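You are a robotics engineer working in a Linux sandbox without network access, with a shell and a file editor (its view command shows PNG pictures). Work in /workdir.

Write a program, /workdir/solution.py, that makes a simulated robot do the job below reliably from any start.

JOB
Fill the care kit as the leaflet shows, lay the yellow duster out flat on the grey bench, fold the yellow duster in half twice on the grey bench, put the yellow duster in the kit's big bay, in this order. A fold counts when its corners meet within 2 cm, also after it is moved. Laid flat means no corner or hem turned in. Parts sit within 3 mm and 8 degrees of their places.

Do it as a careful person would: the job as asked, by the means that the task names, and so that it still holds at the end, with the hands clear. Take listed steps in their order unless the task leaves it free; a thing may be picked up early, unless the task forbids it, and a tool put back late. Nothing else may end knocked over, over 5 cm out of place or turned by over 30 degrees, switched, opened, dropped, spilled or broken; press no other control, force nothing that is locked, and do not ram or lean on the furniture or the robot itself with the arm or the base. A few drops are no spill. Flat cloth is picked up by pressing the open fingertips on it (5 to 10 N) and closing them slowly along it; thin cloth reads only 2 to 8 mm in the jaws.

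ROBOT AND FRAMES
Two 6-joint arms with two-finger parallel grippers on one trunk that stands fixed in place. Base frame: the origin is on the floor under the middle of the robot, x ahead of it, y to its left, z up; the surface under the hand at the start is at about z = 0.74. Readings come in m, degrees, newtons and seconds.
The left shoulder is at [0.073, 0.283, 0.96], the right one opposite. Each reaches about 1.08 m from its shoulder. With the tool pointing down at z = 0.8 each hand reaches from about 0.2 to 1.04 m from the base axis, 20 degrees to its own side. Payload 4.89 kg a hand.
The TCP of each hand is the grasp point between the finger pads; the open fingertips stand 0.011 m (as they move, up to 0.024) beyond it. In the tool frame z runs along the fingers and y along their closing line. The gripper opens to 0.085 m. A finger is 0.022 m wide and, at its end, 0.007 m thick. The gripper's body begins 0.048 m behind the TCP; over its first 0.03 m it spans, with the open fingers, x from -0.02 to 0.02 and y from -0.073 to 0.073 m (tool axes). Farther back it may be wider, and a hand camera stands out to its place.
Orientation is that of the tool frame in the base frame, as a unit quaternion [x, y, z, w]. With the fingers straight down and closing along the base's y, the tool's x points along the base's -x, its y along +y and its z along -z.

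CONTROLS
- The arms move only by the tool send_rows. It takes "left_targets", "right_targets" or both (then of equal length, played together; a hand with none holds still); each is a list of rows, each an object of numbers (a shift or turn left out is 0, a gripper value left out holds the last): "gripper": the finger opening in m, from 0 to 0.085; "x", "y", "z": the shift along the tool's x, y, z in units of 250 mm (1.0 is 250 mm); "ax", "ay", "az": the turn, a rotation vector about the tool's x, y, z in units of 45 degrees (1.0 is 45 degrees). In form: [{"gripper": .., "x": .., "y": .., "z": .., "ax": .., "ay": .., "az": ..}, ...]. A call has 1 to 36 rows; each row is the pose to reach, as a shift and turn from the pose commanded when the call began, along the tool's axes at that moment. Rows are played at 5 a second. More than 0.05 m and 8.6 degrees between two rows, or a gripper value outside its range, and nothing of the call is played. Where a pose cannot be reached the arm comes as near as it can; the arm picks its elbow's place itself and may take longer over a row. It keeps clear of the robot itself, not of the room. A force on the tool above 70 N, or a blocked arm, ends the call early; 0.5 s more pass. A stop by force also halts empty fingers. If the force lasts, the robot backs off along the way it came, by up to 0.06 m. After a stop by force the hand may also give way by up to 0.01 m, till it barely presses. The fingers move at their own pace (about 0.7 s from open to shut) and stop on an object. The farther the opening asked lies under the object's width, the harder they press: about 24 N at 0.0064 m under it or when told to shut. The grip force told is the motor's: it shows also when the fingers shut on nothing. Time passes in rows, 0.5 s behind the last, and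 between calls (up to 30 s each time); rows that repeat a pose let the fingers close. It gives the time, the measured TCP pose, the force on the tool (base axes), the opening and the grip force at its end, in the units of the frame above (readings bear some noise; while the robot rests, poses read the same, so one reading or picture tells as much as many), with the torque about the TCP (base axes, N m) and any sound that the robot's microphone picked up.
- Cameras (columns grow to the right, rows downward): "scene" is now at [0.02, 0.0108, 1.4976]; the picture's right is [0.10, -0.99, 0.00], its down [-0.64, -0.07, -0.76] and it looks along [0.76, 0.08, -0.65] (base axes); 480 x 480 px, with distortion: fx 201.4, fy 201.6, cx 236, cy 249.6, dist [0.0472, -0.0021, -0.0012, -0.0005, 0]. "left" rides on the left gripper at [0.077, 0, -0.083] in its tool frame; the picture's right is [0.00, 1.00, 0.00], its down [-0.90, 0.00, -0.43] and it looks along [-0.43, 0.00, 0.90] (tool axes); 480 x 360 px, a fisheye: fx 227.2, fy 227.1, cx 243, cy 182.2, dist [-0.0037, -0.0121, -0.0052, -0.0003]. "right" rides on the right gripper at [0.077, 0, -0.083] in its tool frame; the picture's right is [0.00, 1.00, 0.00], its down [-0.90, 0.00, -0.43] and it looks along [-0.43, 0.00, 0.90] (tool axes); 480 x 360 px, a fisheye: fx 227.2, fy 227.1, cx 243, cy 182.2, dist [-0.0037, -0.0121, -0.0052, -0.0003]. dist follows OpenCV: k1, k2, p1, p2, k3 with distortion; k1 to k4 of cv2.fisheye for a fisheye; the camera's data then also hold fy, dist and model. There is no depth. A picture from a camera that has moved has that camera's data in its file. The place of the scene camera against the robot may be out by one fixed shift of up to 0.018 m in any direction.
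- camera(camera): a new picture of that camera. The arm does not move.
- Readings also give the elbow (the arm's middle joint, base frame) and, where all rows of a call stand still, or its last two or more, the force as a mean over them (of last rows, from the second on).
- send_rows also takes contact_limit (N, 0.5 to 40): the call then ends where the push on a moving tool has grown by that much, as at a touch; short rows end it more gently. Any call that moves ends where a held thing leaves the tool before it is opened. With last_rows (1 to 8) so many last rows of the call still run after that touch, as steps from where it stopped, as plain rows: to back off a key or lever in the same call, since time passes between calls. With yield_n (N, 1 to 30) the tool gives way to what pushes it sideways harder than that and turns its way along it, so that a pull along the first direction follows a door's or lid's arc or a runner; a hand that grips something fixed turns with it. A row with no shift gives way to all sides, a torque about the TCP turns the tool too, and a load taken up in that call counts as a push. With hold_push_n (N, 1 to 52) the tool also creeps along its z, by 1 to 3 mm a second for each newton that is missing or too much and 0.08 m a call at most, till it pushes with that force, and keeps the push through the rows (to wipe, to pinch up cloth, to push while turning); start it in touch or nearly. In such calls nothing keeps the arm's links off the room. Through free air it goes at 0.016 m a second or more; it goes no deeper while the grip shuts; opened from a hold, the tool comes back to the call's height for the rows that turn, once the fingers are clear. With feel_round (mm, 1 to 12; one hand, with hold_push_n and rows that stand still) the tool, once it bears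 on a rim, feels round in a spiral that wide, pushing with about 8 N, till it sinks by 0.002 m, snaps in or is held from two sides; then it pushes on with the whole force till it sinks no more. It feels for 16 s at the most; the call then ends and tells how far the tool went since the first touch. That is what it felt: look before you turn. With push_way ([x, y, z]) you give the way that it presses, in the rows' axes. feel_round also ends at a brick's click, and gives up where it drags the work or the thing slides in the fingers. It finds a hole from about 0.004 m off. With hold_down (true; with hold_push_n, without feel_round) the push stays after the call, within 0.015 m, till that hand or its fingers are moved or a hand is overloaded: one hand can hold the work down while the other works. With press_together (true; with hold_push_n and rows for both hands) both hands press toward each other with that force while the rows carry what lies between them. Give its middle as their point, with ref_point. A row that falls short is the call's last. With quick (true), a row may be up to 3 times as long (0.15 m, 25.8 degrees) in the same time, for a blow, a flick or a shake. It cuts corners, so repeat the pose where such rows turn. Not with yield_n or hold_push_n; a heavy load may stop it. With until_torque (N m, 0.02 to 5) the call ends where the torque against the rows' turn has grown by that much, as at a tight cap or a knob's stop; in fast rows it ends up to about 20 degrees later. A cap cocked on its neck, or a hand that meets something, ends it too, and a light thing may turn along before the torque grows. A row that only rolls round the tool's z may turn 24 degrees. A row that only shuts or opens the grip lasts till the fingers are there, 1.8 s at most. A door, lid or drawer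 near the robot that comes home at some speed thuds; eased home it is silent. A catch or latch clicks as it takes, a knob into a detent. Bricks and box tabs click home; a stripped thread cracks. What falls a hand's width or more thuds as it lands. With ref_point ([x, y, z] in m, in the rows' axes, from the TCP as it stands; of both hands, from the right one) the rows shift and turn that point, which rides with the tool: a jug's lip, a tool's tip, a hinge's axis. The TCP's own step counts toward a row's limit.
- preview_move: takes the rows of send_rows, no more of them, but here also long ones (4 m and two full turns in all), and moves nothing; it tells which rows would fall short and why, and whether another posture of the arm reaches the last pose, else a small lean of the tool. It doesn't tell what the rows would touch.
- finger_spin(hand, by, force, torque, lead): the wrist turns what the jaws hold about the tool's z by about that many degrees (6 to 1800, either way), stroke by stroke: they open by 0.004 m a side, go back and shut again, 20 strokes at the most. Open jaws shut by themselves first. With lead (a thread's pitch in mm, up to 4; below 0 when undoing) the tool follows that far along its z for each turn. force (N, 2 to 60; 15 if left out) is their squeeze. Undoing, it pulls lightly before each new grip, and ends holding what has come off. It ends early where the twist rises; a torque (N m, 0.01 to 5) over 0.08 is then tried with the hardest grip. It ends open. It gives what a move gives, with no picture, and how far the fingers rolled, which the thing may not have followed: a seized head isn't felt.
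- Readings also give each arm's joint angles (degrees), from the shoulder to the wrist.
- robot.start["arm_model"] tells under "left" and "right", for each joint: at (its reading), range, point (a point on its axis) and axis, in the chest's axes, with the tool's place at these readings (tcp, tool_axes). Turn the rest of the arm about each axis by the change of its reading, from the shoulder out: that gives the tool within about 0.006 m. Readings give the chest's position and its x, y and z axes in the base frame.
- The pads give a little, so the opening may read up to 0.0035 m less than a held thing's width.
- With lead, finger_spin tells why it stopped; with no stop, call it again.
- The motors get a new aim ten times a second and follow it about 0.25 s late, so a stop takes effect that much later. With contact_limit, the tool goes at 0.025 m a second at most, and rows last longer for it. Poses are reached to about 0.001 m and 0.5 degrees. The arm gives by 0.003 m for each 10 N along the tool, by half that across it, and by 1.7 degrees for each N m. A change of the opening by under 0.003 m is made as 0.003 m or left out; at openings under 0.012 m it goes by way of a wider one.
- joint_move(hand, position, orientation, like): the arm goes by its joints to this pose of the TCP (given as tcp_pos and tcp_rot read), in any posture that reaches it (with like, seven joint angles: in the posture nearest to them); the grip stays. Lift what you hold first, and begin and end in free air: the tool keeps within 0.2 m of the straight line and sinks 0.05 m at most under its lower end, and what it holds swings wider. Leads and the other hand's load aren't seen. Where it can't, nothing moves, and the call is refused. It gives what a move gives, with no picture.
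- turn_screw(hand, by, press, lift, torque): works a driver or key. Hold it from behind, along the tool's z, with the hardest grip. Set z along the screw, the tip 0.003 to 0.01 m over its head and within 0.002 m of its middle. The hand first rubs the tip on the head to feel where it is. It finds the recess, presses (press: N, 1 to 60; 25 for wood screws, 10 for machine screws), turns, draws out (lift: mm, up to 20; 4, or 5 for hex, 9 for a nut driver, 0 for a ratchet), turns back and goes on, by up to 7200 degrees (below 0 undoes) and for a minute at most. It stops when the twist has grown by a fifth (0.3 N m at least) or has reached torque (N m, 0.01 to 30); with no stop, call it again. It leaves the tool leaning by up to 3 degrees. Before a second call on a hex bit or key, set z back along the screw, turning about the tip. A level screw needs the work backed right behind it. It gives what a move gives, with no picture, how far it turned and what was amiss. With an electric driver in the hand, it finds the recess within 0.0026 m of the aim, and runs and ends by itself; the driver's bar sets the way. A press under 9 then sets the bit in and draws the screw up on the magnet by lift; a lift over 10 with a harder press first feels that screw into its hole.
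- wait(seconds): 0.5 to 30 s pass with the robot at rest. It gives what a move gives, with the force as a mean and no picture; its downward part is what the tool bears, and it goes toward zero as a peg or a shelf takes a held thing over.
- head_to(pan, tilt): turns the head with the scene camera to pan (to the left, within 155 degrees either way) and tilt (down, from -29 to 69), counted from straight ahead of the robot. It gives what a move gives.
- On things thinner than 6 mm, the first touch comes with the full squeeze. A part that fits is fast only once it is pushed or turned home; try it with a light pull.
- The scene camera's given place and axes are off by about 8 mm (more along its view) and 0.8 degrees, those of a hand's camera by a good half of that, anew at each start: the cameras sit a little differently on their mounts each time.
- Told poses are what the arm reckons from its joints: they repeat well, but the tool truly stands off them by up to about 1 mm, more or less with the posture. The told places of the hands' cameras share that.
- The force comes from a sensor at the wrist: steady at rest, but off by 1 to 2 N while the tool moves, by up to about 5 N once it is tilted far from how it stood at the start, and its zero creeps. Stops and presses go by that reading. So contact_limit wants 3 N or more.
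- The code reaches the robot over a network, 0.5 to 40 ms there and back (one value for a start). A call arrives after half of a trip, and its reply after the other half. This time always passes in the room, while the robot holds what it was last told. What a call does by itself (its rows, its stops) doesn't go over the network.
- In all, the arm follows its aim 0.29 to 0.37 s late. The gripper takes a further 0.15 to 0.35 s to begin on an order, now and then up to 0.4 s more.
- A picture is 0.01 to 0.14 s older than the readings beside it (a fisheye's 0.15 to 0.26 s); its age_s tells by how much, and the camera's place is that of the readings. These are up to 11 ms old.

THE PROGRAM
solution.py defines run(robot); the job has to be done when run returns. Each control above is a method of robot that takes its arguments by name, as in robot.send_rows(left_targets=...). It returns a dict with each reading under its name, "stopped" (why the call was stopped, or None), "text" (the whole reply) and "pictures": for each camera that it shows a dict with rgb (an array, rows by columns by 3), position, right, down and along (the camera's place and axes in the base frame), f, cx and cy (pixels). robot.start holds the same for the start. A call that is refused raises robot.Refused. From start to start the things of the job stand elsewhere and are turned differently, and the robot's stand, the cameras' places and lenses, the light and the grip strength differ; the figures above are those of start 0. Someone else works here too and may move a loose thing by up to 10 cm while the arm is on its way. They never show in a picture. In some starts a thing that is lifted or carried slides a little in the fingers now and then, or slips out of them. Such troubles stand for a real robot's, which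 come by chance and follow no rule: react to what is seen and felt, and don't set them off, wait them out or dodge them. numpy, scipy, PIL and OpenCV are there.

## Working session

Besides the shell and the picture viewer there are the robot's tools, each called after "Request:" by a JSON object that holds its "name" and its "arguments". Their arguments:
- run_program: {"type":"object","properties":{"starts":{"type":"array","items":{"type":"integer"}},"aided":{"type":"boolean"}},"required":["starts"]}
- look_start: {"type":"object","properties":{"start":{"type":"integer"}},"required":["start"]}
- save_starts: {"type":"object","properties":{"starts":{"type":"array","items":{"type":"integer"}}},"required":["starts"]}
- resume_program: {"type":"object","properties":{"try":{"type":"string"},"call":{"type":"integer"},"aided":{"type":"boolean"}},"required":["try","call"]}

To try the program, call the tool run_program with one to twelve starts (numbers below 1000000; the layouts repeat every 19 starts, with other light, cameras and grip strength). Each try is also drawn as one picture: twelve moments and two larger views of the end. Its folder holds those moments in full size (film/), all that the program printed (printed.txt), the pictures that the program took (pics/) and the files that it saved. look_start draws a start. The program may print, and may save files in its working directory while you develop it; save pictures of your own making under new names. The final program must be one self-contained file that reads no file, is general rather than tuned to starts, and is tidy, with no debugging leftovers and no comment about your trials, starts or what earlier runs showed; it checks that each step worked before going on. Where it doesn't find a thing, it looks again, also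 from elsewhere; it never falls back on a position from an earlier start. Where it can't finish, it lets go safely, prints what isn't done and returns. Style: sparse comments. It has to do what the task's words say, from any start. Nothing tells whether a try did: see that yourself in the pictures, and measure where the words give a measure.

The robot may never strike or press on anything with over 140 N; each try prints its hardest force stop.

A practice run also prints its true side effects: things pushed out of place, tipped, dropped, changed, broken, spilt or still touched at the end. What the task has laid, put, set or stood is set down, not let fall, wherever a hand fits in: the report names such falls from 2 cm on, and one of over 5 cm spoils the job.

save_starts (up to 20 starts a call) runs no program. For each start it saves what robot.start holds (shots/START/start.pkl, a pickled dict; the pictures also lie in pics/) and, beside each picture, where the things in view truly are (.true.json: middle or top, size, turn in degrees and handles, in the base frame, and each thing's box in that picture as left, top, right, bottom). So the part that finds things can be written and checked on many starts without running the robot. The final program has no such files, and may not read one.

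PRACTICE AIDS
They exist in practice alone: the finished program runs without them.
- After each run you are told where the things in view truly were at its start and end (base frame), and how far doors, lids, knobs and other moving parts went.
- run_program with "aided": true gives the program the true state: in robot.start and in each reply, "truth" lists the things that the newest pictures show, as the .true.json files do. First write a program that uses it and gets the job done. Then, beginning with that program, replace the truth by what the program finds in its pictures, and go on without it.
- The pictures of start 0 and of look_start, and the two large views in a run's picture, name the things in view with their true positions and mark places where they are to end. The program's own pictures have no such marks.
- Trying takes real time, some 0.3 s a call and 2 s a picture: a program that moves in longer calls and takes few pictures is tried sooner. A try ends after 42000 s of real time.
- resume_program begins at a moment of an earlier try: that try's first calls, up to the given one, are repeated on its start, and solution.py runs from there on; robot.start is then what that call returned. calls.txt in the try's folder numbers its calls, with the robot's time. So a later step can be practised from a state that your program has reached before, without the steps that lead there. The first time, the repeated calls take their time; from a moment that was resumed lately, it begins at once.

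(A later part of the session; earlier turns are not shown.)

```bash
cd /workdir; wc -l src/*.py dev/*.py; cat src/a_base.py
```

```text
   386 src/a_base.py
    79 src/b1_fit.py
   198 src/b2_parts.py
   123 src/b3_tray.py
   179 src/b4_scene.py
   387 src/b5_kit.py
    95 src/c1_outline.py
   250 src/c2_duster.py
    35 dev/c_old.py
    26 dev/clothlog.py
    32 dev/cplan.py
    43 dev/dbg.py
    14 dev/ds.py
    66 dev/exp1.py
    17 dev/exp10.py
     3 dev/exp11.py
     6 dev/exp12.py
    17 dev/exp13.py
     5 dev/exp14.py
    25 dev/exp2.py
    51 dev/exp3.py
    24 dev/exp4.py
    50 dev/exp5.py
    43 dev/exp6.py
    67 dev/exp7.py
    44 dev/exp8.py
    52 dev/exp9.py
    37 dev/expc.py
    16 dev/ins.py
    33 dev/kitlog.py
    23 dev/ks.py
   115 dev/lib0.py
    17 dev/moved.py
    38 dev/off.py
     6 dev/pic.py
    53 dev/plan.py
    17 dev/sheet.py
    25 dev/t.py
    20 dev/t2.py
     8 dev/t3.py
    16 dev/t4.py
     7 dev/tr.py
  2748 total
"""Fills the care kit, then spreads the duster, folds it twice and lays it in the big bay."""
import functools
import itertools

import cv2
import numpy as np
from scipy.ndimage import gaussian_filter1d, minimum_filter1d
from scipy.spatial.transform import Rotation

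BENCH = 0.74
UP = np.array([0.0, 0.0, 1.0])
OPEN = 0.085
CORNERS = np.array(list(itertools.product((-1, 1), repeat=3)))


class Trouble(Exception):
    """A step did not go as planned."""


class Lost(Exception):
    """A thing of the job cannot be found any more."""


# ---------------------------------------------------------------- geometry

def unit(v):
    v = np.asarray(v, float)
    return v / (np.linalg.norm(v, axis=-1, keepdims=True) + 1e-12)


def norm(v):
    return np.linalg.norm(v, axis=-1)


def at(xy, z):
    return np.array([xy[0], xy[1], z], float)


def heading(v):
    return float(np.degrees(np.arctan2(v[1], v[0])))


def toward(degrees):
    return np.array([np.cos(np.radians(degrees)), np.sin(np.radians(degrees)), 0.0])


def wrap(degrees, period=360):
    return (degrees + period / 2) % period - period / 2


def turn(axis, degrees):
    return Rotation.from_rotvec(unit(axis) * np.radians(degrees)).as_matrix()


def aligning(a, b):
    """The least turn that takes direction a to b."""
    return turn(np.cross(a, b), heading([a @ b, norm(np.cross(a, b))]))


def rotvec(R):
    return Rotation.from_matrix(R).as_rotvec()


def down(yaw=0.0, pitch=0.0):
    """Tool pointing down; at yaw 0 it closes along y, and pitch tips the fingers away from the camera."""
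    return turn(UP, yaw) @ turn([0, 1, 0], 180 - pitch)


def fingertip(opening):
    """How far the fingertips stand beyond the TCP."""
    return 0.0571 * np.sqrt(1 - ((opening / 2 - 0.0048) / 0.0571) ** 2) - 0.0322


@functools.lru_cache(64)
def hand_boxes(opening):
    """Boxes (middles, half sizes) that fill the gripper, in the tool frame."""
    half, tip = opening / 2, fingertip(opening)
    finger = [(0.011, half, half + 0.0075, tip - 0.038, tip),
              (0.011, half, half + 0.015, tip - 0.045, tip - 0.018),
              (0.02, half - 0.004, half + 0.031, tip - 0.075, tip - 0.04),
              (0.02, 0, 0.05 + 0.55 * half, -0.11, -0.062)]
    boxes = [([-x, a, near], [x, b, far]) for x, *ys, near, far in finger for a, b in (ys, (-ys[1], -ys[0]))]
    boxes += [([-0.032, -0.04, -0.1], [0.032, 0.04, -0.07]), ([-0.045, -0.045, -0.3], [0.045, 0.045, -0.1]),
              ([0.03, -0.025, -0.125], [0.1, 0.025, -0.07]), ([-0.055, -0.03, -0.125], [-0.03, 0.03, -0.077])]
    low, high = np.array(boxes).transpose(1, 0, 2)
    return (low + high) / 2, (high - low) / 2


# ---------------------------------------------------------------- cameras

# From shade to glare: the logarithms of brightness, red over green and green over blue, against the bench's grey.
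COLOURS = {
    "cream": [(0.25, 0.08, 0.2), (0.55, 0.04, 0.13), (0.8, -0.03, 0.03), (1.15, -0.06, -0.02)],
    "white": [(0.4, 0.05, 0.06), (0.7, -0.06, -0.06), (1.1, -0.1, -0.07)],
    "orange": [(-0.9, 0.66, 0.75), (-0.2, 0.5, 1.15), (0.15, 0.33, 1.02), (0.5, 0.12, 0.62), (0.7, 0.07, 0.5)],
    "brown": [(-1.3, 0.34, 0.28), (-0.6, 0.58, 0.44), (0.15, 0.34, 0.38)],
    "black": [(-1.7, 0.07, 0.03), (-0.8, 0.12, 0.05), (-0.35, 0.12, 0.05)],
    "tan": [(-0.7, 0.35, 0.33), (-0.1, 0.27, 0.4), (0.3, 0.18, 0.33), (0.6, 0.07, 0.21)],
    "steel": [(-0.5, 0.04, 0.08), (0.35, 0.04, 0.09)],
    "bristle": [(-1.4, 0.1, 0.07), (-0.5, 0.17, 0.13), (0.15, 0.12, 0.13)],
    "green": [(-0.9, -0.6, 0.42), (-0.1, -0.86, 0.42), (0.3, -0.5, 0.23), (0.7, -0.2, 0.06)],
    "olive": [(-0.9, 0.06, 0.2), (0.05, 0.03, 0.19)],
    "red": [(-0.9, 1, 0.17), (-0.3, 1.25, 0.2), (0.15, 0.68, 0.11), (0.55, 0.27, 0)],
    "amber": [(-0.8, 0.66, 0.5), (-0.3, 0.6, 0.9), (0.1, 0.38, 0.85), (0.45, 0.17, 0.33)],
    "grey": [(-0.9, 0, 0), (0.3, 0, 0)],
}


def pick(image, uv):
    """The image's values at these pixels; 0 outside it."""
    flat = np.asarray(uv, np.float32).reshape(-1, 2)
    padded = np.resize(flat, (len(flat) // 1024 + 1, 1024, 2)) if len(flat) else np.zeros((1, 1, 2), np.float32)
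    values = cv2.remap(image, padded, None, cv2.INTER_LINEAR).reshape(-1, *image.shape[2:])
    return values[:len(flat)].reshape(*np.shape(uv)[:-1], *image.shape[2:])


class View:
    """A picture of a hand's fisheye camera; mount is a correction of the camera's place, in its own axes."""

    def __init__(self, picture, hand, mount):
        self.rgb = np.asarray(picture["rgb"])
        u, _, v = np.linalg.svd(np.array([picture["right"], picture["down"], picture["along"]], float).T)
        self.told = np.array(picture["position"], float), u @ v
        self.focal = np.array([picture["f"], picture["fy"]])
        self.middle = np.array([picture["cx"], picture["cy"]])
        self.k = np.array(picture["dist"], float)
        self.hand = hand
        self.remount(mount)
        self.clear = self.unhidden()
        self.colour = self.balanced()
        self.tint = np.log(self.colour + 0.12) @ np.float32([[1 / 3, 1, 0], [1 / 3, -1, 1], [1 / 3, 0, -1]])
        self.matches = {}

    def unhidden(self):
        """1 where the picture shows the room, 0 on the gripper and at the rim."""
        p, R, opening = self.hand
        clear = np.zeros(self.rgb.shape[:2], np.uint8)
        cv2.circle(clear, tuple(self.middle.astype(int).tolist()), int(self.focal[0]), 1, -1)
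        for middle, size in list(zip(*hand_boxes(opening)))[:-3]:
            box = p + (middle + CORNERS * (size + 0.002)) @ R.T
            cv2.fillConvexPoly(clear, cv2.convexHull(self.project(box).astype(np.int32)), 0)
        clear[[0, -1]] = clear[:, [0, -1]] = 0
        return cv2.erode(clear, np.ones((3, 3))).astype(np.float32)

    def balanced(self):
        """The picture in units of the bench's grey."""
        rgb = self.rgb.astype(np.float32)
        pixels = cv2.blur(rgb, (5, 5))[self.clear > 0][::7]
        pixels = pixels[(pixels.max(1) > 35) & (pixels.max(1) < 190)] + 1
        grey = np.ones(3)
        for tolerance in (0.25, 0.15, 0.1):
            tint = pixels / grey
            spread = np.ptp(tint, axis=1) / tint.max(1)
            grey = np.median(pixels[spread <= max(tolerance, np.percentile(spread, 5))], 0)
        return (rgb / grey).astype(np.float32)

    def match(self, name):
        """Near 1 where the picture has this colour."""
        if name not in self.matches:
            scale = np.float32([0.16, 0.05, 0.06]) + np.float32([0, 0.1, 0.12]) * np.abs(COLOURS[name]).max(0)
            keys, tint = np.float32(COLOURS[name] / scale), np.float32(self.tint / scale)
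            far = np.inf
            for a, b in zip(keys, keys[1:]):
                share = np.clip((tint - a) @ (b - a) / ((b - a) @ (b - a)), 0, 1)
                far = np.minimum(far, ((tint - a - share[..., None] * (b - a)) ** 2).sum(-1))
            self.matches[name] = np.exp(-0.5 * far)
        return self.matches[name]

    def yellow(self):
        """From 0 to 1 as a pixel goes from the bench's, the wood's or a part's colour to the duster's."""
        _, red, yellow = np.moveaxis(cv2.GaussianBlur(self.tint, (0, 0), 0.7), -1, 0)
        return np.clip((yellow - 2 * red - 0.12) / 0.2, 0, 1) * (red > -0.25)

    def remount(self, mount):
        p, R = self.told
        self.p = p + R @ mount[:3]
        self.R = R @ Rotation.from_rotvec(mount[3:]).as_matrix()

    def project(self, points):
        q = (np.asarray(points, float) - self.p) @ self.R
        r = norm(q[..., :2]) + 1e-12
        angle = np.minimum(np.arctan2(r, q[..., 2]), 1.5)
        bent = angle * np.polyval([*self.k[::-1], 1], angle ** 2)
        return q[..., :2] * (bent / r)[..., None] * self.focal + self.middle

    def sample(self, image, points):
        return pick(image, self.project(points))


class Grid:
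    """A level raster: rows run along x, columns along y."""

    def __init__(self, low, high, cell):
        self.low, self.cell = np.array(low[:2], float), cell
        self.shape = tuple(np.ceil((np.array(high[:2]) - self.low) / cell).astype(int))
        self.xy = self.low + cell * np.stack(np.indices(self.shape), -1)

    def points(self, z):
        return np.dstack([self.xy, np.full(self.shape, z)])

    def place(self, index):
        return self.low + self.cell * np.asarray(index, float)

    def mosaic(self, views, images, z=BENCH):
        """The images laid on this level, each where its camera is the nearest; and how well a cell is seen."""
        points = self.points(z)
        weights = np.array([(view.sample(view.clear, points) > 0.99) * (0.4 / norm(points - view.p)) ** 8
                            for view in views])
        total = sum(w * view.sample(image, points) for w, view, image in zip(weights, views, images))
        return total / (weights.sum(0) + 1e-9), weights.sum(0)

    def peaks(self, score, count, apart):
        score, found = score.copy(), []
        while len(found) < count and score.max() > 0:
            found.append(self.place(np.unravel_index(np.argmax(score), score.shape)))
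            score[norm(self.xy - found[-1]) < apart] = 0
        return found


# ---------------------------------------------------------------- arms

class Arm:
    def __init__(self, side, start):
        self.side = side
        model = start["arm_model"][side]
        joints = np.array(model["point"])
        normal = np.array(model["axis"][1])
        planar = joints - np.outer(joints @ normal, normal)
        self.base = joints[0] + np.array(start["chest position"])
        self.links = norm(planar[3] - planar[1]), norm(planar[4] - planar[3])
        self.span = sum(self.links)
        along = np.array(model["axis"][6])
        self.wrist = abs((joints[6] - joints[5]) @ model["axis"][5])
        self.offset = (np.array(model["tcp"]) - joints[0]) @ normal
        self.length = abs((np.array(model["tcp"]) - joints[5]) @ along)
        self.sign = np.sign(self.base[1])
        self.parked = at([0.42, 0.38 if self.sign > 0 else -0.68], 1.02), down()
        self.mount = np.zeros(6)
        self.grip = OPEN
        self.read(start)
        self.p, self.R = self.tcp, self.axes

    def read(self, reply):
        self.tcp = np.array(reply[self.side + "_tcp_pos"], float)
        self.axes = Rotation.from_quat(reply[self.side + "_tcp_rot"]).as_matrix()
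        self.force = np.array(reply.get(self.side + "_mean force", reply[self.side + "_contact_force"]), float)
        self.width = float(reply[self.side + "_gripper_width"])

    def wrist_joints(self, p, R):
        """Where the wrist's last and first joint are for this pose, and the normal of the arm's plane."""
        last = p - R[:, 2] * self.length
        d = last - self.base
        normal = toward(heading(d) + 90 - np.degrees(np.arcsin(np.clip(self.offset / norm(d[:2]), -1, 1))))
        return last, last - self.wrist * unit(np.cross(R[:, 2], normal)) - self.offset * normal, normal

    def reaches(self, p, R, spare=0.015):
        _, first, normal = self.wrist_joints(p, R)
        return (0.22 < norm(first - self.base) < self.span - spare and abs(R[:, 2] @ normal) < 0.92
                and abs(self.roll(p, R)) < 168)

    def roll(self, p, R):
        normal = self.wrist_joints(p, R)[2]
        return heading([normal @ R[:, 1], -normal @ R[:, 0]])

    def yaw(self):
        return heading((aligning(self.R[:, 2], -UP) @ self.R)[:, 1]) - 90

    def between(self, start, goal):
        """The turn that it takes, and the poses on the way; the wrist rolls the way that its range allows."""
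        (p, R), (q, S) = start[:2], goal[:2]
        axis = np.cross(R[:, 2], S[:, 2])
        tilt = heading([R[:, 2] @ S[:, 2], norm(axis)])
        spin = heading((S[:, 0] @ turn(axis, tilt) @ R)[:2])
        spin += 360 * round((self.roll(p, R) - self.roll(q, S) - spin) / 360)
        return np.hypot(tilt, spin), lambda s: (p + s * (q - p), turn(axis, s * tilt) @ R @ turn(UP, s * spin))

    def leaning(self, p, R, spare=0.02):
        """R, tipped away from the shoulder as far as it takes to reach p."""
        axis = np.cross(p - self.base, UP)
        for degrees in range(0, 65, 2):
            if norm(self.wrist_joints(p, turn(axis, degrees) @ R)[1] - self.base) < self.span - spare:
                break
        return turn(axis, degrees) @ R

    def balls(self, p, R):
        """Balls (middle, radius) that fill the arm at this pose."""
        last, first, normal = self.wrist_joints(p, R)
        side = np.sign(self.offset) * normal
        upper, fore = self.links
        d = min(norm(first - self.base), self.span)
        ahead = (upper ** 2 - fore ** 2 + d ** 2) / (2 * d)
        way = unit(first - self.base)
        elbow = self.base + ahead * way + np.sqrt(max(upper ** 2 - ahead ** 2, 0)) * unit(UP - way * way[2])
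        knee = first + self.offset * normal
        x, y, z = R.T
        limbs = [(self.base + 0.138 * side, elbow + 0.138 * side, 0.065), (elbow, elbow + 0.16 * side, 0.065),
                 (elbow, first, 0.045), (first - 0.02 * side, knee, 0.042),
                 (knee + 0.02 * unit(knee - last), last, 0.042), (last - 0.02 * z, p - 0.1 * z, 0.042),
                 (p - 0.06 * z - 0.055 * y, p - 0.06 * z + 0.055 * y, 0.02), (p - 0.083 * z + 0.075 * x, p - 0.1 * z, 0.025),
                 (p - 0.06 * z, p + 0.01 * z, 0.018)]
        return (np.concatenate([np.linspace(a, b, 9) for a, b, _ in limbs]),
                np.repeat([radius for *_, radius in limbs], 9))

    def row(self, p, R, grip):
        shift = self.R.T @ (p - self.p) / 0.25
        spin = np.degrees(rotvec(self.R.T @ R)) / 45
        return dict(zip(("x", "y", "z", "ax", "ay", "az", "gripper"), map(float, [*shift, *spin, grip])))


class Rig:
    """Both arms and the cameras, in base coordinates."""

    def __init__(self, robot):
        self.robot = robot
        self.left, self.right = Arm("left", robot.start), Arm("right", robot.start)
        self.arms = self.left, self.right

    def other(self, arm):
        return self.right if arm is self.left else self.left

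    def gap(self, poses):
        """The room between the arms at these poses; an arm left out stays where it is."""
        (a, ra), (b, rb) = (arm.balls(*poses.get(arm, (arm.p, arm.R))[:2]) for arm in self.arms)
        return (norm(a[:, None] - b) - ra[:, None] - rb).min()

    def allows(self, arm, p, R, spare=0.008):
        """Whether the arm can take this pose while the other one is parked."""
        other = self.other(arm)
        return arm.reaches(p, R, spare) and self.gap({arm: (p, R), other: other.parked}) > 0.08

    def play(self, rows, **options):
        """Plays rows of (place, axes, opening) for each arm; tells why they were stopped, if they were."""
        count = len(next(iter(rows.values())))
        for first in range(0, count, 36):
            part = {arm: r[first:first + 36] for arm, r in rows.items()}
            targets = {arm.side + "_targets": [arm.row(*row) for row in r] for arm, r in part.items()}
            reply = self.robot.send_rows(**targets, **options)
            stopped = reply["stopped"]
            for arm in self.arms:
                arm.read(reply)
            for arm, r in part.items():
                arm.p, arm.R, arm.grip = r[-1]
                astray = norm(arm.tcp - arm.p) > 0.012 or norm(rotvec(arm.R.T @ arm.axes)) > 0.08
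                rested = len(r) > 2 and norm(r[-1][0] - r[-3][0]) < 1e-6 and norm(arm.force) < 4
                if stopped or astray or rested or "hold_push_n" in options:
                    arm.p, arm.R = arm.tcp, arm.axes
                if astray and not options:
                    stopped = stopped or "the %s hand fell short" % arm.side
            if stopped:
                return stopped
        return None

    def move(self, routes, speed=0.2, rest=0, **options):
        """Leads each arm through its waypoints (place, axes, opening); what is left out stays as it is."""
        last = {arm: (arm.p, arm.R, arm.grip) for arm in routes}
        rows = {arm: [] for arm in routes}
        for k in range(max(map(len, routes.values()))):
            goal = {}
            for arm, route in routes.items():
                given = (*route[k], None, None)[:3] if k < len(route) else (None,) * 3
                goal[arm] = tuple(old if new is None else new for old, new in zip(last[arm], given))
            ways = {arm: arm.between(last[arm], goal[arm]) for arm in routes}
            steps = max(max(5 * norm(goal[arm][0] - last[arm][0]) / speed, ways[arm][0] / 8) for arm in routes)
            steps = max(1, int(np.ceil(steps - 1e-6)))
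            for arm in routes:
                rows[arm] += [(*ways[arm][1](s), goal[arm][2]) for s in np.arange(1, steps + 1) / steps]
            last = goal
        stopped = self.play({arm: r + r[-1:] * rest for arm, r in rows.items()}, **options)
        if stopped and not options:
            raise Trouble(stopped)
        return stopped

    def go(self, arm, p=None, R=None, grip=None, **options):
        return self.move({arm: [(p, R, grip)]}, **options)

    def settle(self, *arms):
        """Rests, then takes the measured poses as the commanded ones."""
        reply = self.robot.wait(seconds=0.5)
        for arm in self.arms:
            arm.read(reply)
        for arm in arms:
            arm.p, arm.R = arm.tcp, arm.axes

    def look(self, arm):
        reply = self.robot.camera(camera=arm.side)
        return View(reply["pictures"][arm.side], (arm.tcp, arm.axes, arm.width), arm.mount)
```

```bash
cd /workdir; cat src/c1_outline.py src/c2_duster.py
```

```text
# ---------------------------------------------------------------- seeing the duster

SIDE, PINCH, TIP = 0.313, 0.044, fingertip(0)


class Outline:
    """The duster from above; its points run anticlockwise, a millimetre apart."""

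    def __init__(self, views, grid, allowed, z):
        yellow, seen = grid.mosaic(views, [view.yellow() for view in views], z)
        mask = cv2.morphologyEx(np.uint8((yellow > 0.5) & allowed), cv2.MORPH_OPEN, np.ones((7, 7)))
        contours = cv2.findContours(mask, cv2.RETR_EXTERNAL, cv2.CHAIN_APPROX_NONE)[0]
        contour = max(contours, key=cv2.contourArea, default=None)
        self.area = 0 if contour is None else cv2.contourArea(contour) * grid.cell ** 2 / SIDE ** 2
        if self.area < 0.04:
            raise Trouble("the duster is not in sight")
        self.grid, self.mask = grid, cv2.drawContours(np.zeros_like(mask), [contour], 0, 1, -1)
        self.open = cv2.erode(np.uint8((seen > 0) & allowed), np.ones((5, 5)), borderValue=0)
        raw = gaussian_filter1d(grid.place(contour[:, 0, ::-1]), 1.5, axis=0, mode="wrap")
        raw = raw if cv2.contourArea(np.float32(raw), True) > 0 else raw[::-1]
        run = np.cumsum(norm(raw - np.roll(raw, 1, 0)))
        steps = np.arange(0, run[-1], 0.001)
        self.points = np.column_stack([*(np.interp(steps, run, v, period=run[-1]) for v in raw.T), np.full(len(steps), z)])
        self.middle = at(grid.xy[self.mask > 0].mean(0), z)
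        self.whole = self.holds(self.points, self.open).all()
        self.quad = self.quadrangle()

    def holds(self, points, mask=None):
        index = (points[..., :2] - self.grid.low) / self.grid.cell
        return pick(self.mask if mask is None else mask, index[..., ::-1]) > 0

    def stretch(self, i, j):
        return np.roll(self.points, -i, 0)[:(j - i) % len(self.points) + 1]

    def angles(self, reach):
        """The inner angle at each point, between the points so many millimetres off."""
        a, b = (np.roll(self.points, s * reach, 0) - self.points for s in (-1, 1))
        return np.degrees(np.arctan2(np.cross(a, b)[:, 2], (a * b).sum(1))) % 360

    def tips(self):
        """The outline's corners, each with a mark from 0 to 1 for looking like a corner of the cloth."""
        near, middling, far = map(self.angles, (14, 28, 55))
        tips = np.flatnonzero((middling == minimum_filter1d(middling, 41, mode="wrap")) & (middling < 150))
        return [(k, np.exp(-(max(near[k] - 104, 0) / 16) ** 2 - ((middling[k] - 95) / 17) ** 2 - ((far[k] - 92) / 22) ** 2))
                for k in tips]

    def quadrangle(self):
        """Where straight lines along its four sides meet; the first side is the one nearest to the robot."""
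        yaw = wrap(cv2.minAreaRect(np.float32(self.points[:, :2]))[2], 90)
        ends = [np.argmax(self.points @ toward(yaw + way)) for way in (135, 225, 315, 45)]
        lines = []
        for i, j in zip(ends, np.roll(ends, -1)):
            side = self.stretch(i, j if j != i else j + 2)
            side = side[len(side) // 12:len(side) - len(side) // 12, :2]
            normal = np.linalg.svd(side - side.mean(0), full_matrices=False)[2][1]
            lines.append([*normal, normal @ side.mean(0)])
        pairs = np.stack([np.roll(lines, 1, 0), lines], 1)
        return np.array([at(np.linalg.lstsq(pair[:, :2], pair[:, 2], rcond=None)[0], self.middle[2]) for pair in pairs])

    def sides(self):
        return norm(np.roll(self.quad, -1, 0) - self.quad)

    def flaw(self):
        """How far the outline strays from its quadrangle, and the quadrangle's corners from the outline."""
        quad = np.float32(self.quad[:, :2])
        strays = max(abs(cv2.pointPolygonTest(quad, p[:2].tolist(), True)) for p in self.points[::4])
        return strays, max(norm(self.points - corner).min() for corner in self.quad)

    def footing(self, tip, along, inward, front):
        """The place nearest to this tip where both fingertips stand on the cloth."""
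        a, b = (v.reshape(-1, 1) for v in np.meshgrid(np.arange(0.014, 0.1, 0.002), np.arange(-0.02, 0.07, 0.002)))
        places = tip + a * along + b * inward
        pads = places[:, None] + [0.009 * s * along + 0.027 * t * inward for s in (-1, 1) for t in (-1, 1)]
        good = self.holds(pads).all(1) & (pads[..., 0] > front + 0.004).all(1)
        return places[np.argmin(np.where(good, (a + abs(b - 0.03)).ravel(), 1))] if good.any() else None

    def holds_to_spread(self, front, last):
        """Pairs of places to lift it by, as (worth, places, inward, whether along a hem); last is the last drag."""
        found = []
        for (i, first), (j, second) in itertools.permutations(self.tips(), 2):
            a, b = self.points[[i, j]]
            length, along = norm(b - a), unit(b - a)
            inward = np.cross(UP, along)
            bulge = abs((self.stretch(i, j) - a) @ inward).max()
            hem = (0.16 < length < SIDE + 0.02 and bulge < 0.016 and max(first, second) > 0.25
                   and self.holds(self.stretch(i, j), self.open).mean() > 0.7)
            worth = min(length, 0.28) + 0.05 * (first + second) - 2 * max(length - 0.33, 0)
            if hem:
                worth = 0.3 + (0.4 + first + second) * min(length / 0.3, 1) ** 3 * (1 + 0.3 * inward @ last - 15 * bulge)
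            places = self.footing(a, along, inward, front), self.footing(b, -along, inward, front)
            if length > 0.11 and all(place is not None for place in places):
                found.append((worth, places, inward, hem))
        return sorted(found, key=lambda option: -option[0])


# ---------------------------------------------------------------- spreading, folding and stowing the duster

def pose(arm, tip, yaw):
    """The hand's pose with its shut fingertips at this place, leaning as far as its reach asks."""
    R = arm.leaning(tip + TIP * UP, down(yaw), 0.022)
    return tip - TIP * R[:, 2], R


def standing(arm, place, yaw, opening, tilt=np.eye(3)):
    """The pose with open fingertips just above this place; for reach it leans only about the closing line."""
    for pitch in sorted(range(-30, 31, 3), key=abs):
        R = tilt @ down(yaw, pitch)
        p = at(place, BENCH + 0.009 + 0.011 * abs(R[2, 0])) - fingertip(opening) * R[:, 2]
        if arm.reaches(p - 0.03 * R[:, 2], R, 0.008):
            break
    return p, R


class Duster:
    def __init__(self, scene):
        self.scene, self.rig = scene, scene.rig
        self.arms = self.rig.arms
        self.front, self.y = scene.front, scene.tray.p[1] - 0.305
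        self.last = np.zeros(3)
        scene.duster = np.zeros((0, 3))
        scene.update()

    def pack(self):
        for _ in range(4):
            try:
                return self.stow(self.fold_again(self.fold(self.spread())))
            except Trouble as trouble:
                print("duster:", trouble)
                self.let_go()
        raise Trouble("the duster is not folded and in its bay")

    def lookout(self):
        return {arm: (*pose(arm, at([self.front + 0.17, self.y + arm.sign * 0.17], 1.02), -90 * arm.sign), PINCH)
                for arm in self.arms}

    def look(self, z=BENCH + 0.002):
        scene = self.scene
        self.rig.move({arm: [(*pose(arm, at(arm.p + [0, 0.04 * arm.sign, 0], max(arm.p[2], 0.9)), arm.yaw()),), (p, R, OPEN)]
                       for arm, (p, R, _) in self.lookout().items()}, rest=3)
        grid = Grid([self.front - 0.02, self.y - 0.36], [self.front + 0.5, self.y + 0.3], 0.001)
        allowed = (grid.xy[..., 0] > self.front + 0.001) & (scene.tray.outside(grid.xy) > 0.003)
        self.views = [self.rig.look(arm) for arm in self.arms]
        return Outline(self.views, grid, allowed & ~scene.leaflet.screens(grid.xy), z)

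    def clearance(self, route, opening=PINCH):
        """The least room that the arms have on their way through these poses; below 0 if they cannot go there."""
        least = 0.03
        for start, goal in zip(route, route[1:]):
            ways = {arm: arm.between(start[arm], goal[arm]) for arm in goal}
            count = max(max(angle / 20, norm(goal[arm][0] - start[arm][0]) / 0.04) for arm, (angle, _) in ways.items())
            for s in np.linspace(0, 1, 2 + int(count))[1:]:
                poses = {arm: way(s) for arm, (_, way) in ways.items()}
                if not all(arm.reaches(*poses[arm], 0.003) for arm in poses):
                    return -1
                least = min(least, self.rig.gap(poses) - 0.018,
                            *(self.scene.room(arm, *poses[arm], opening)[0] - 0.002 for arm in poses))
                if least < 0:
                    return least
        return least

    def follow(self, route, speed=0.15, rest=0):
        self.rig.move({arm: [step[arm] for step in route] for arm in route[0]}, speed, rest)

    def abreast(self, middle, z, apart, way, yaws):
        """Both hands' poses about this middle; way is the heading from the right one to the left one."""
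        return {arm: pose(arm, at(middle, z) + arm.sign * apart / 2 * toward(way), way + yaws[arm]) for arm in self.arms}

    def approach(self, spots, opening):
        """The way from where the hands are down to these poses."""
        def above(arm, height, aside):
            p = spots[arm][0] + [0, aside * arm.sign, height]
            return p, arm.leaning(p, spots[arm][1], 0.012), opening

        return [{arm: (arm.p, arm.R) for arm in spots}, {arm: above(arm, 0.16, 0.07) for arm in spots},
                {arm: above(arm, 0.1, 0) for arm in spots}, spots]

    def gather(self, spots, opening, shifts=None):
        """Presses the open fingertips on the cloth and shuts them; shifts keeps one of them from sliding."""
        route = self.approach(spots, opening)
        self.follow(route[1:-1], 0.2, 1)
        self.rig.move({arm: [spot] for arm, spot in spots.items()}, 0.06, 1)
        grips = [opening] * 9 + list(np.arange(opening, 0.012, -0.004 if shifts else -0.01))[1:] + [0, 0, 0]
        self.rig.play({arm: [(arm.p + (shifts[arm] * (opening - before) / 2 if shifts else 0), arm.R, grip)
                             for grip, before in zip(grips, [opening] + grips)] for arm in spots},
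                      hold_push_n=8 if shifts else 7)
        self.rig.move({arm: [(arm.p + 0.012 * UP, None, 0)] for arm in spots}, 0.05, 1)
        if min(arm.width for arm in spots) < 0.0012:
            raise Trouble("the fingers did not get hold of it")

    def let_go(self):
        self.rig.settle(*self.arms)
        for arm in self.arms:
            if arm.grip == 0 and arm.width < 0.001:
                self.rig.go(arm, grip=PINCH, rest=1)
        holding = [arm for arm in self.arms if arm.grip == 0]
        if holding and max(arm.p[2] for arm in holding) > BENCH + 0.07:
            self.follow([{arm: pose(arm, at(arm.p, 1.06), arm.yaw()) for arm in self.arms}])
            for x, z in (0.1, 1.06), (0.12, 0.95), (0.26, BENCH + 0.02):
                self.follow([{arm: pose(arm, at([self.front + x, self.y + arm.sign * (0.07 if arm in holding else 0.22)], z if arm in holding else 1.02),
                                        -90 * arm.sign) for arm in self.arms}])
        self.rig.move({arm: [(None, None, PINCH)] for arm in self.arms}, rest=1)

    def is_flat(self, outline):
        strays, blunt = outline.flaw()
        return outline.whole and min(outline.sides()) > SIDE - 0.015 and strays < 0.009 and blunt < 0.008

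    def spread(self):
        """Lifts it by two places and drags it out over the bench, until it lies flat."""
        for _ in range(12):
            outline = self.look()
            if self.is_flat(outline):
                return outline
            try:
                self.drag_out(*self.choose_drag(outline))
            except Trouble as trouble:
                print("duster:", trouble)
                self.let_go()
        raise Trouble("it does not come to lie flat")

    def drag_route(self, apart, yaws, away):
        y = self.y - max(apart / 2 - 0.15, 0)
        steps = ([(0.06, 1.11), (-0.025, 1.11), (-0.025, 0.855), (0.1, 0.795), (0.265, 0.762), (0.305, 0.757)] if away else
                 [(0.3, 1.075), (0.335, 1.045), (0.09, 0.775), (0.05, 0.76)])
        steps.append((steps[-1][0], BENCH + 0.004))
        return [self.abreast([self.front + x, y], z, apart, 90, yaws) for x, z in steps]

    def choose_drag(self, outline):
        for _, places, inward, hem in outline.holds_to_spread(self.front, self.last):
            plans = []
            for (p, q), *turns in itertools.product((places, places[::-1]), (-180, 0), (0, -180)):
                way, apart, yaws = heading(p - q), norm(p - q), dict(zip(self.arms, turns))
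                away = not hem or inward @ toward(way - 90) < 0
                spots = {arm: standing(arm, place, way + yaws[arm], PINCH) for arm, place in zip(self.arms, (p, q))}
                lifted = [self.abreast((p + q) / 2, z, apart, way, yaws) for z in (0.82, 0.92)]
                if abs(wrap(way - 90)) < 115:
                    room = self.clearance(self.approach(spots, PINCH) + lifted + self.drag_route(apart, yaws, away))
                    plans.append((min(room, 0.01) - 1e-5 * abs(wrap(way - 90)), room, spots, lifted, apart, yaws, away))
            best = max(plans, key=lambda plan: plan[0])
            if best[1] > 0:
                return best[2:]
        raise Trouble("the hands find no two places to take it by")

    def drag_out(self, spots, lifted, apart, yaws, away):
        self.last = np.zeros(3)
        self.gather(spots, PINCH)
        self.follow([*lifted, self.drag_route(apart, yaws, away)[0]], rest=3)
        self.rig.move({arm: [(arm.p + [0, arm.sign * (0.44 - apart) / 2, 0],)] for arm in self.arms}, contact_limit=3)
        self.rig.settle(*self.arms)
        apart = max(norm(self.arms[0].p - self.arms[1].p) - 0.018, apart - 0.003)
        self.rig.move({arm: [(None, None, 0)] for arm in self.arms})
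        if min(arm.width for arm in self.arms) < 0.001:
            raise Trouble("it slipped out of the fingers")
        route = self.drag_route(apart, yaws, away)
        self.follow(route[:-1], 0.13)
        self.follow(route[-1:], 0.05)
        self.release()
        self.last = toward(0 if away else 180)

    def release(self, sweep=None):
        self.rig.move({arm: [(None, None, 0.04)] for arm in self.arms}, rest=1)
        if sweep:
            self.follow(sweep, 0.05)
        self.rig.move({arm: [(arm.p + 0.04 * UP, arm.leaning(arm.p + 0.04 * UP, arm.R, 0.008))] for arm in self.arms}, 0.1)

    def fold(self, outline):
        """Lifts it by the middles of two hems, so that it hangs in half, and lays it down sideways."""
        a, b, c, d = outline.quad
        along = unit(c + d - a - b)
        near, far = (a + b) / 2 + 0.014 * along, (c + d) / 2 - 0.014 * along
        apart, y = norm(far - near), np.clip(0, self.y - 0.09, self.y + 0.09)
        side = 1 if y > self.y - 0.02 else -1
        plans = []
        for (p, q), *turns in itertools.product(((near, far), (far, near)), (0, 180), (0, 180)):
            way, yaws = heading(p - q), dict(zip(self.arms, turns))
            spots = {arm: standing(arm, place, way + yaws[arm], PINCH) for arm, place in zip(self.arms, (p, q))}
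            route = [self.abreast((p + q) / 2, z, apart, way, yaws) for z in (0.8, 0.925)]
            route += [self.abreast([self.front + 0.175, y + side * s], z, apart, 180 * (abs(way) > 90), yaws)
                      for s, z in ((-0.19, 0.925), (-0.19, 0.886), (-0.07, 0.859), (0.055, 0.76), (0.07, 0.755),
                                   (0.07, 0.751), (0.1, 0.751))]
            plans.append((self.clearance(self.approach(spots, PINCH) + route), spots, route))
        room, spots, route = max(plans, key=lambda plan: plan[0])
        if room < 0:
            raise Trouble("the hands have no room for the first fold")
        self.gather(spots, PINCH)
        self.follow(route[:4], 0.12, 3)
        self.follow(route[4:-1], 0.1)
        self.release(route[-1:])
        outline = self.look(BENCH + 0.004)
        self.check(outline, SIDE)
        return outline

    def check(self, outline, length):
        sides = outline.sides()
        if not outline.whole or abs(sides[::2] - SIDE / 2).max() > 0.012 or abs(sides[1::2] - length).max() > 0.015:
            raise Trouble("its corners do not meet")

    def plough(self, outline, bite, tilt):
        """Poses to shove up all layers of its far edge, with the outer fingertips on the bare bench."""
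        a, b, c, d = outline.quad
        inward, across = unit(a + b - c - d), unit(d - c)
        opening = bite + 0.011
        places = d - 0.016 * across, c + 0.016 * across
        return {arm: standing(arm, place + inward * (bite - opening / 2), heading(inward) + 90 * arm.sign, opening,
                              turn(np.cross(inward, UP), tilt)) for arm, place in zip(self.arms, places)}, opening, inward

    def fold_again(self, outline):
        """Takes the far end over to the near one."""
        a, b, c, d = outline.quad
        spots, opening, inward = self.plough(outline, 0.045, 3.5)
        length, yaws = norm(a + b - c - d) / 2, dict(zip(self.arms, (-180, 0)))
        steps = ((0.08, 0.795), (0.16, 0.855), (length - 0.085, 0.79), (length - 0.058, 0.754), (length - 0.053, 0.749),
                 (length + 0.035, 0.749))
        route = [self.abreast((c + d) / 2 + s * inward, z, norm(d - c) - 0.032, heading(inward) - 90, yaws) for s, z in steps]
        if self.clearance(self.approach(spots, opening) + route, opening) < 0:
            raise Trouble("the hands have no room for the second fold")
        self.gather(spots, opening, dict.fromkeys(spots, inward))
        self.follow(route[:-2], 0.1, 1)
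        self.release(route[-2:])
        outline = self.look(BENCH + 0.007)
        self.check(outline, SIDE / 2)
        return outline

    def stow(self, outline):
        """Takes it by its last fold, and draws it into the bay over the near rim."""
        tray = self.scene.tray
        a, b, c, d = outline.quad
        spots, opening, inward = self.plough(outline, 0.04, 5)
        apart, yaws = norm(d - c) - 0.032, dict(zip(self.arms, (-180, 0)))
        route = [self.abreast((c + d) / 2 + s * inward, z, apart, heading(inward) - 90, yaws)
                 for s, z in ((0.06, 0.815), (0.1, 0.925))]
        route += [self.abreast(tray.place((BAY[0, 0] + s, 0), 0), z, apart, heading(tray.R[:, 1]), yaws)
                  for s, z in ((-0.07, 0.925), (-0.07, 0.845), (0.03, 0.825), (0.11, 0.775), (0.135, 0.758))]
        if self.clearance(self.approach(spots, opening) + route, 0.04) < 0:
            raise Trouble("the hands have no room to stow it")
        self.gather(spots, opening, dict.fromkeys(spots, inward))
        self.follow(route[:4], 0.12, 2)
        self.follow(route[4:], 0.08, 1)
        self.release()
        self.follow([route[2]])
        self.scene.park(self.rig.right)
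        self.views = self.scene.views(self.rig.left, [(tray.place((-0.02, 0), 0), 0, 0.25)])
        grid = Grid(tray.p - 0.3, tray.p + 0.2, 0.001)
        return Outline(self.views, grid, tray.local(grid.xy)[..., 0] < BAY[1, 0] + 0.004, FLOOR + 0.007)
```

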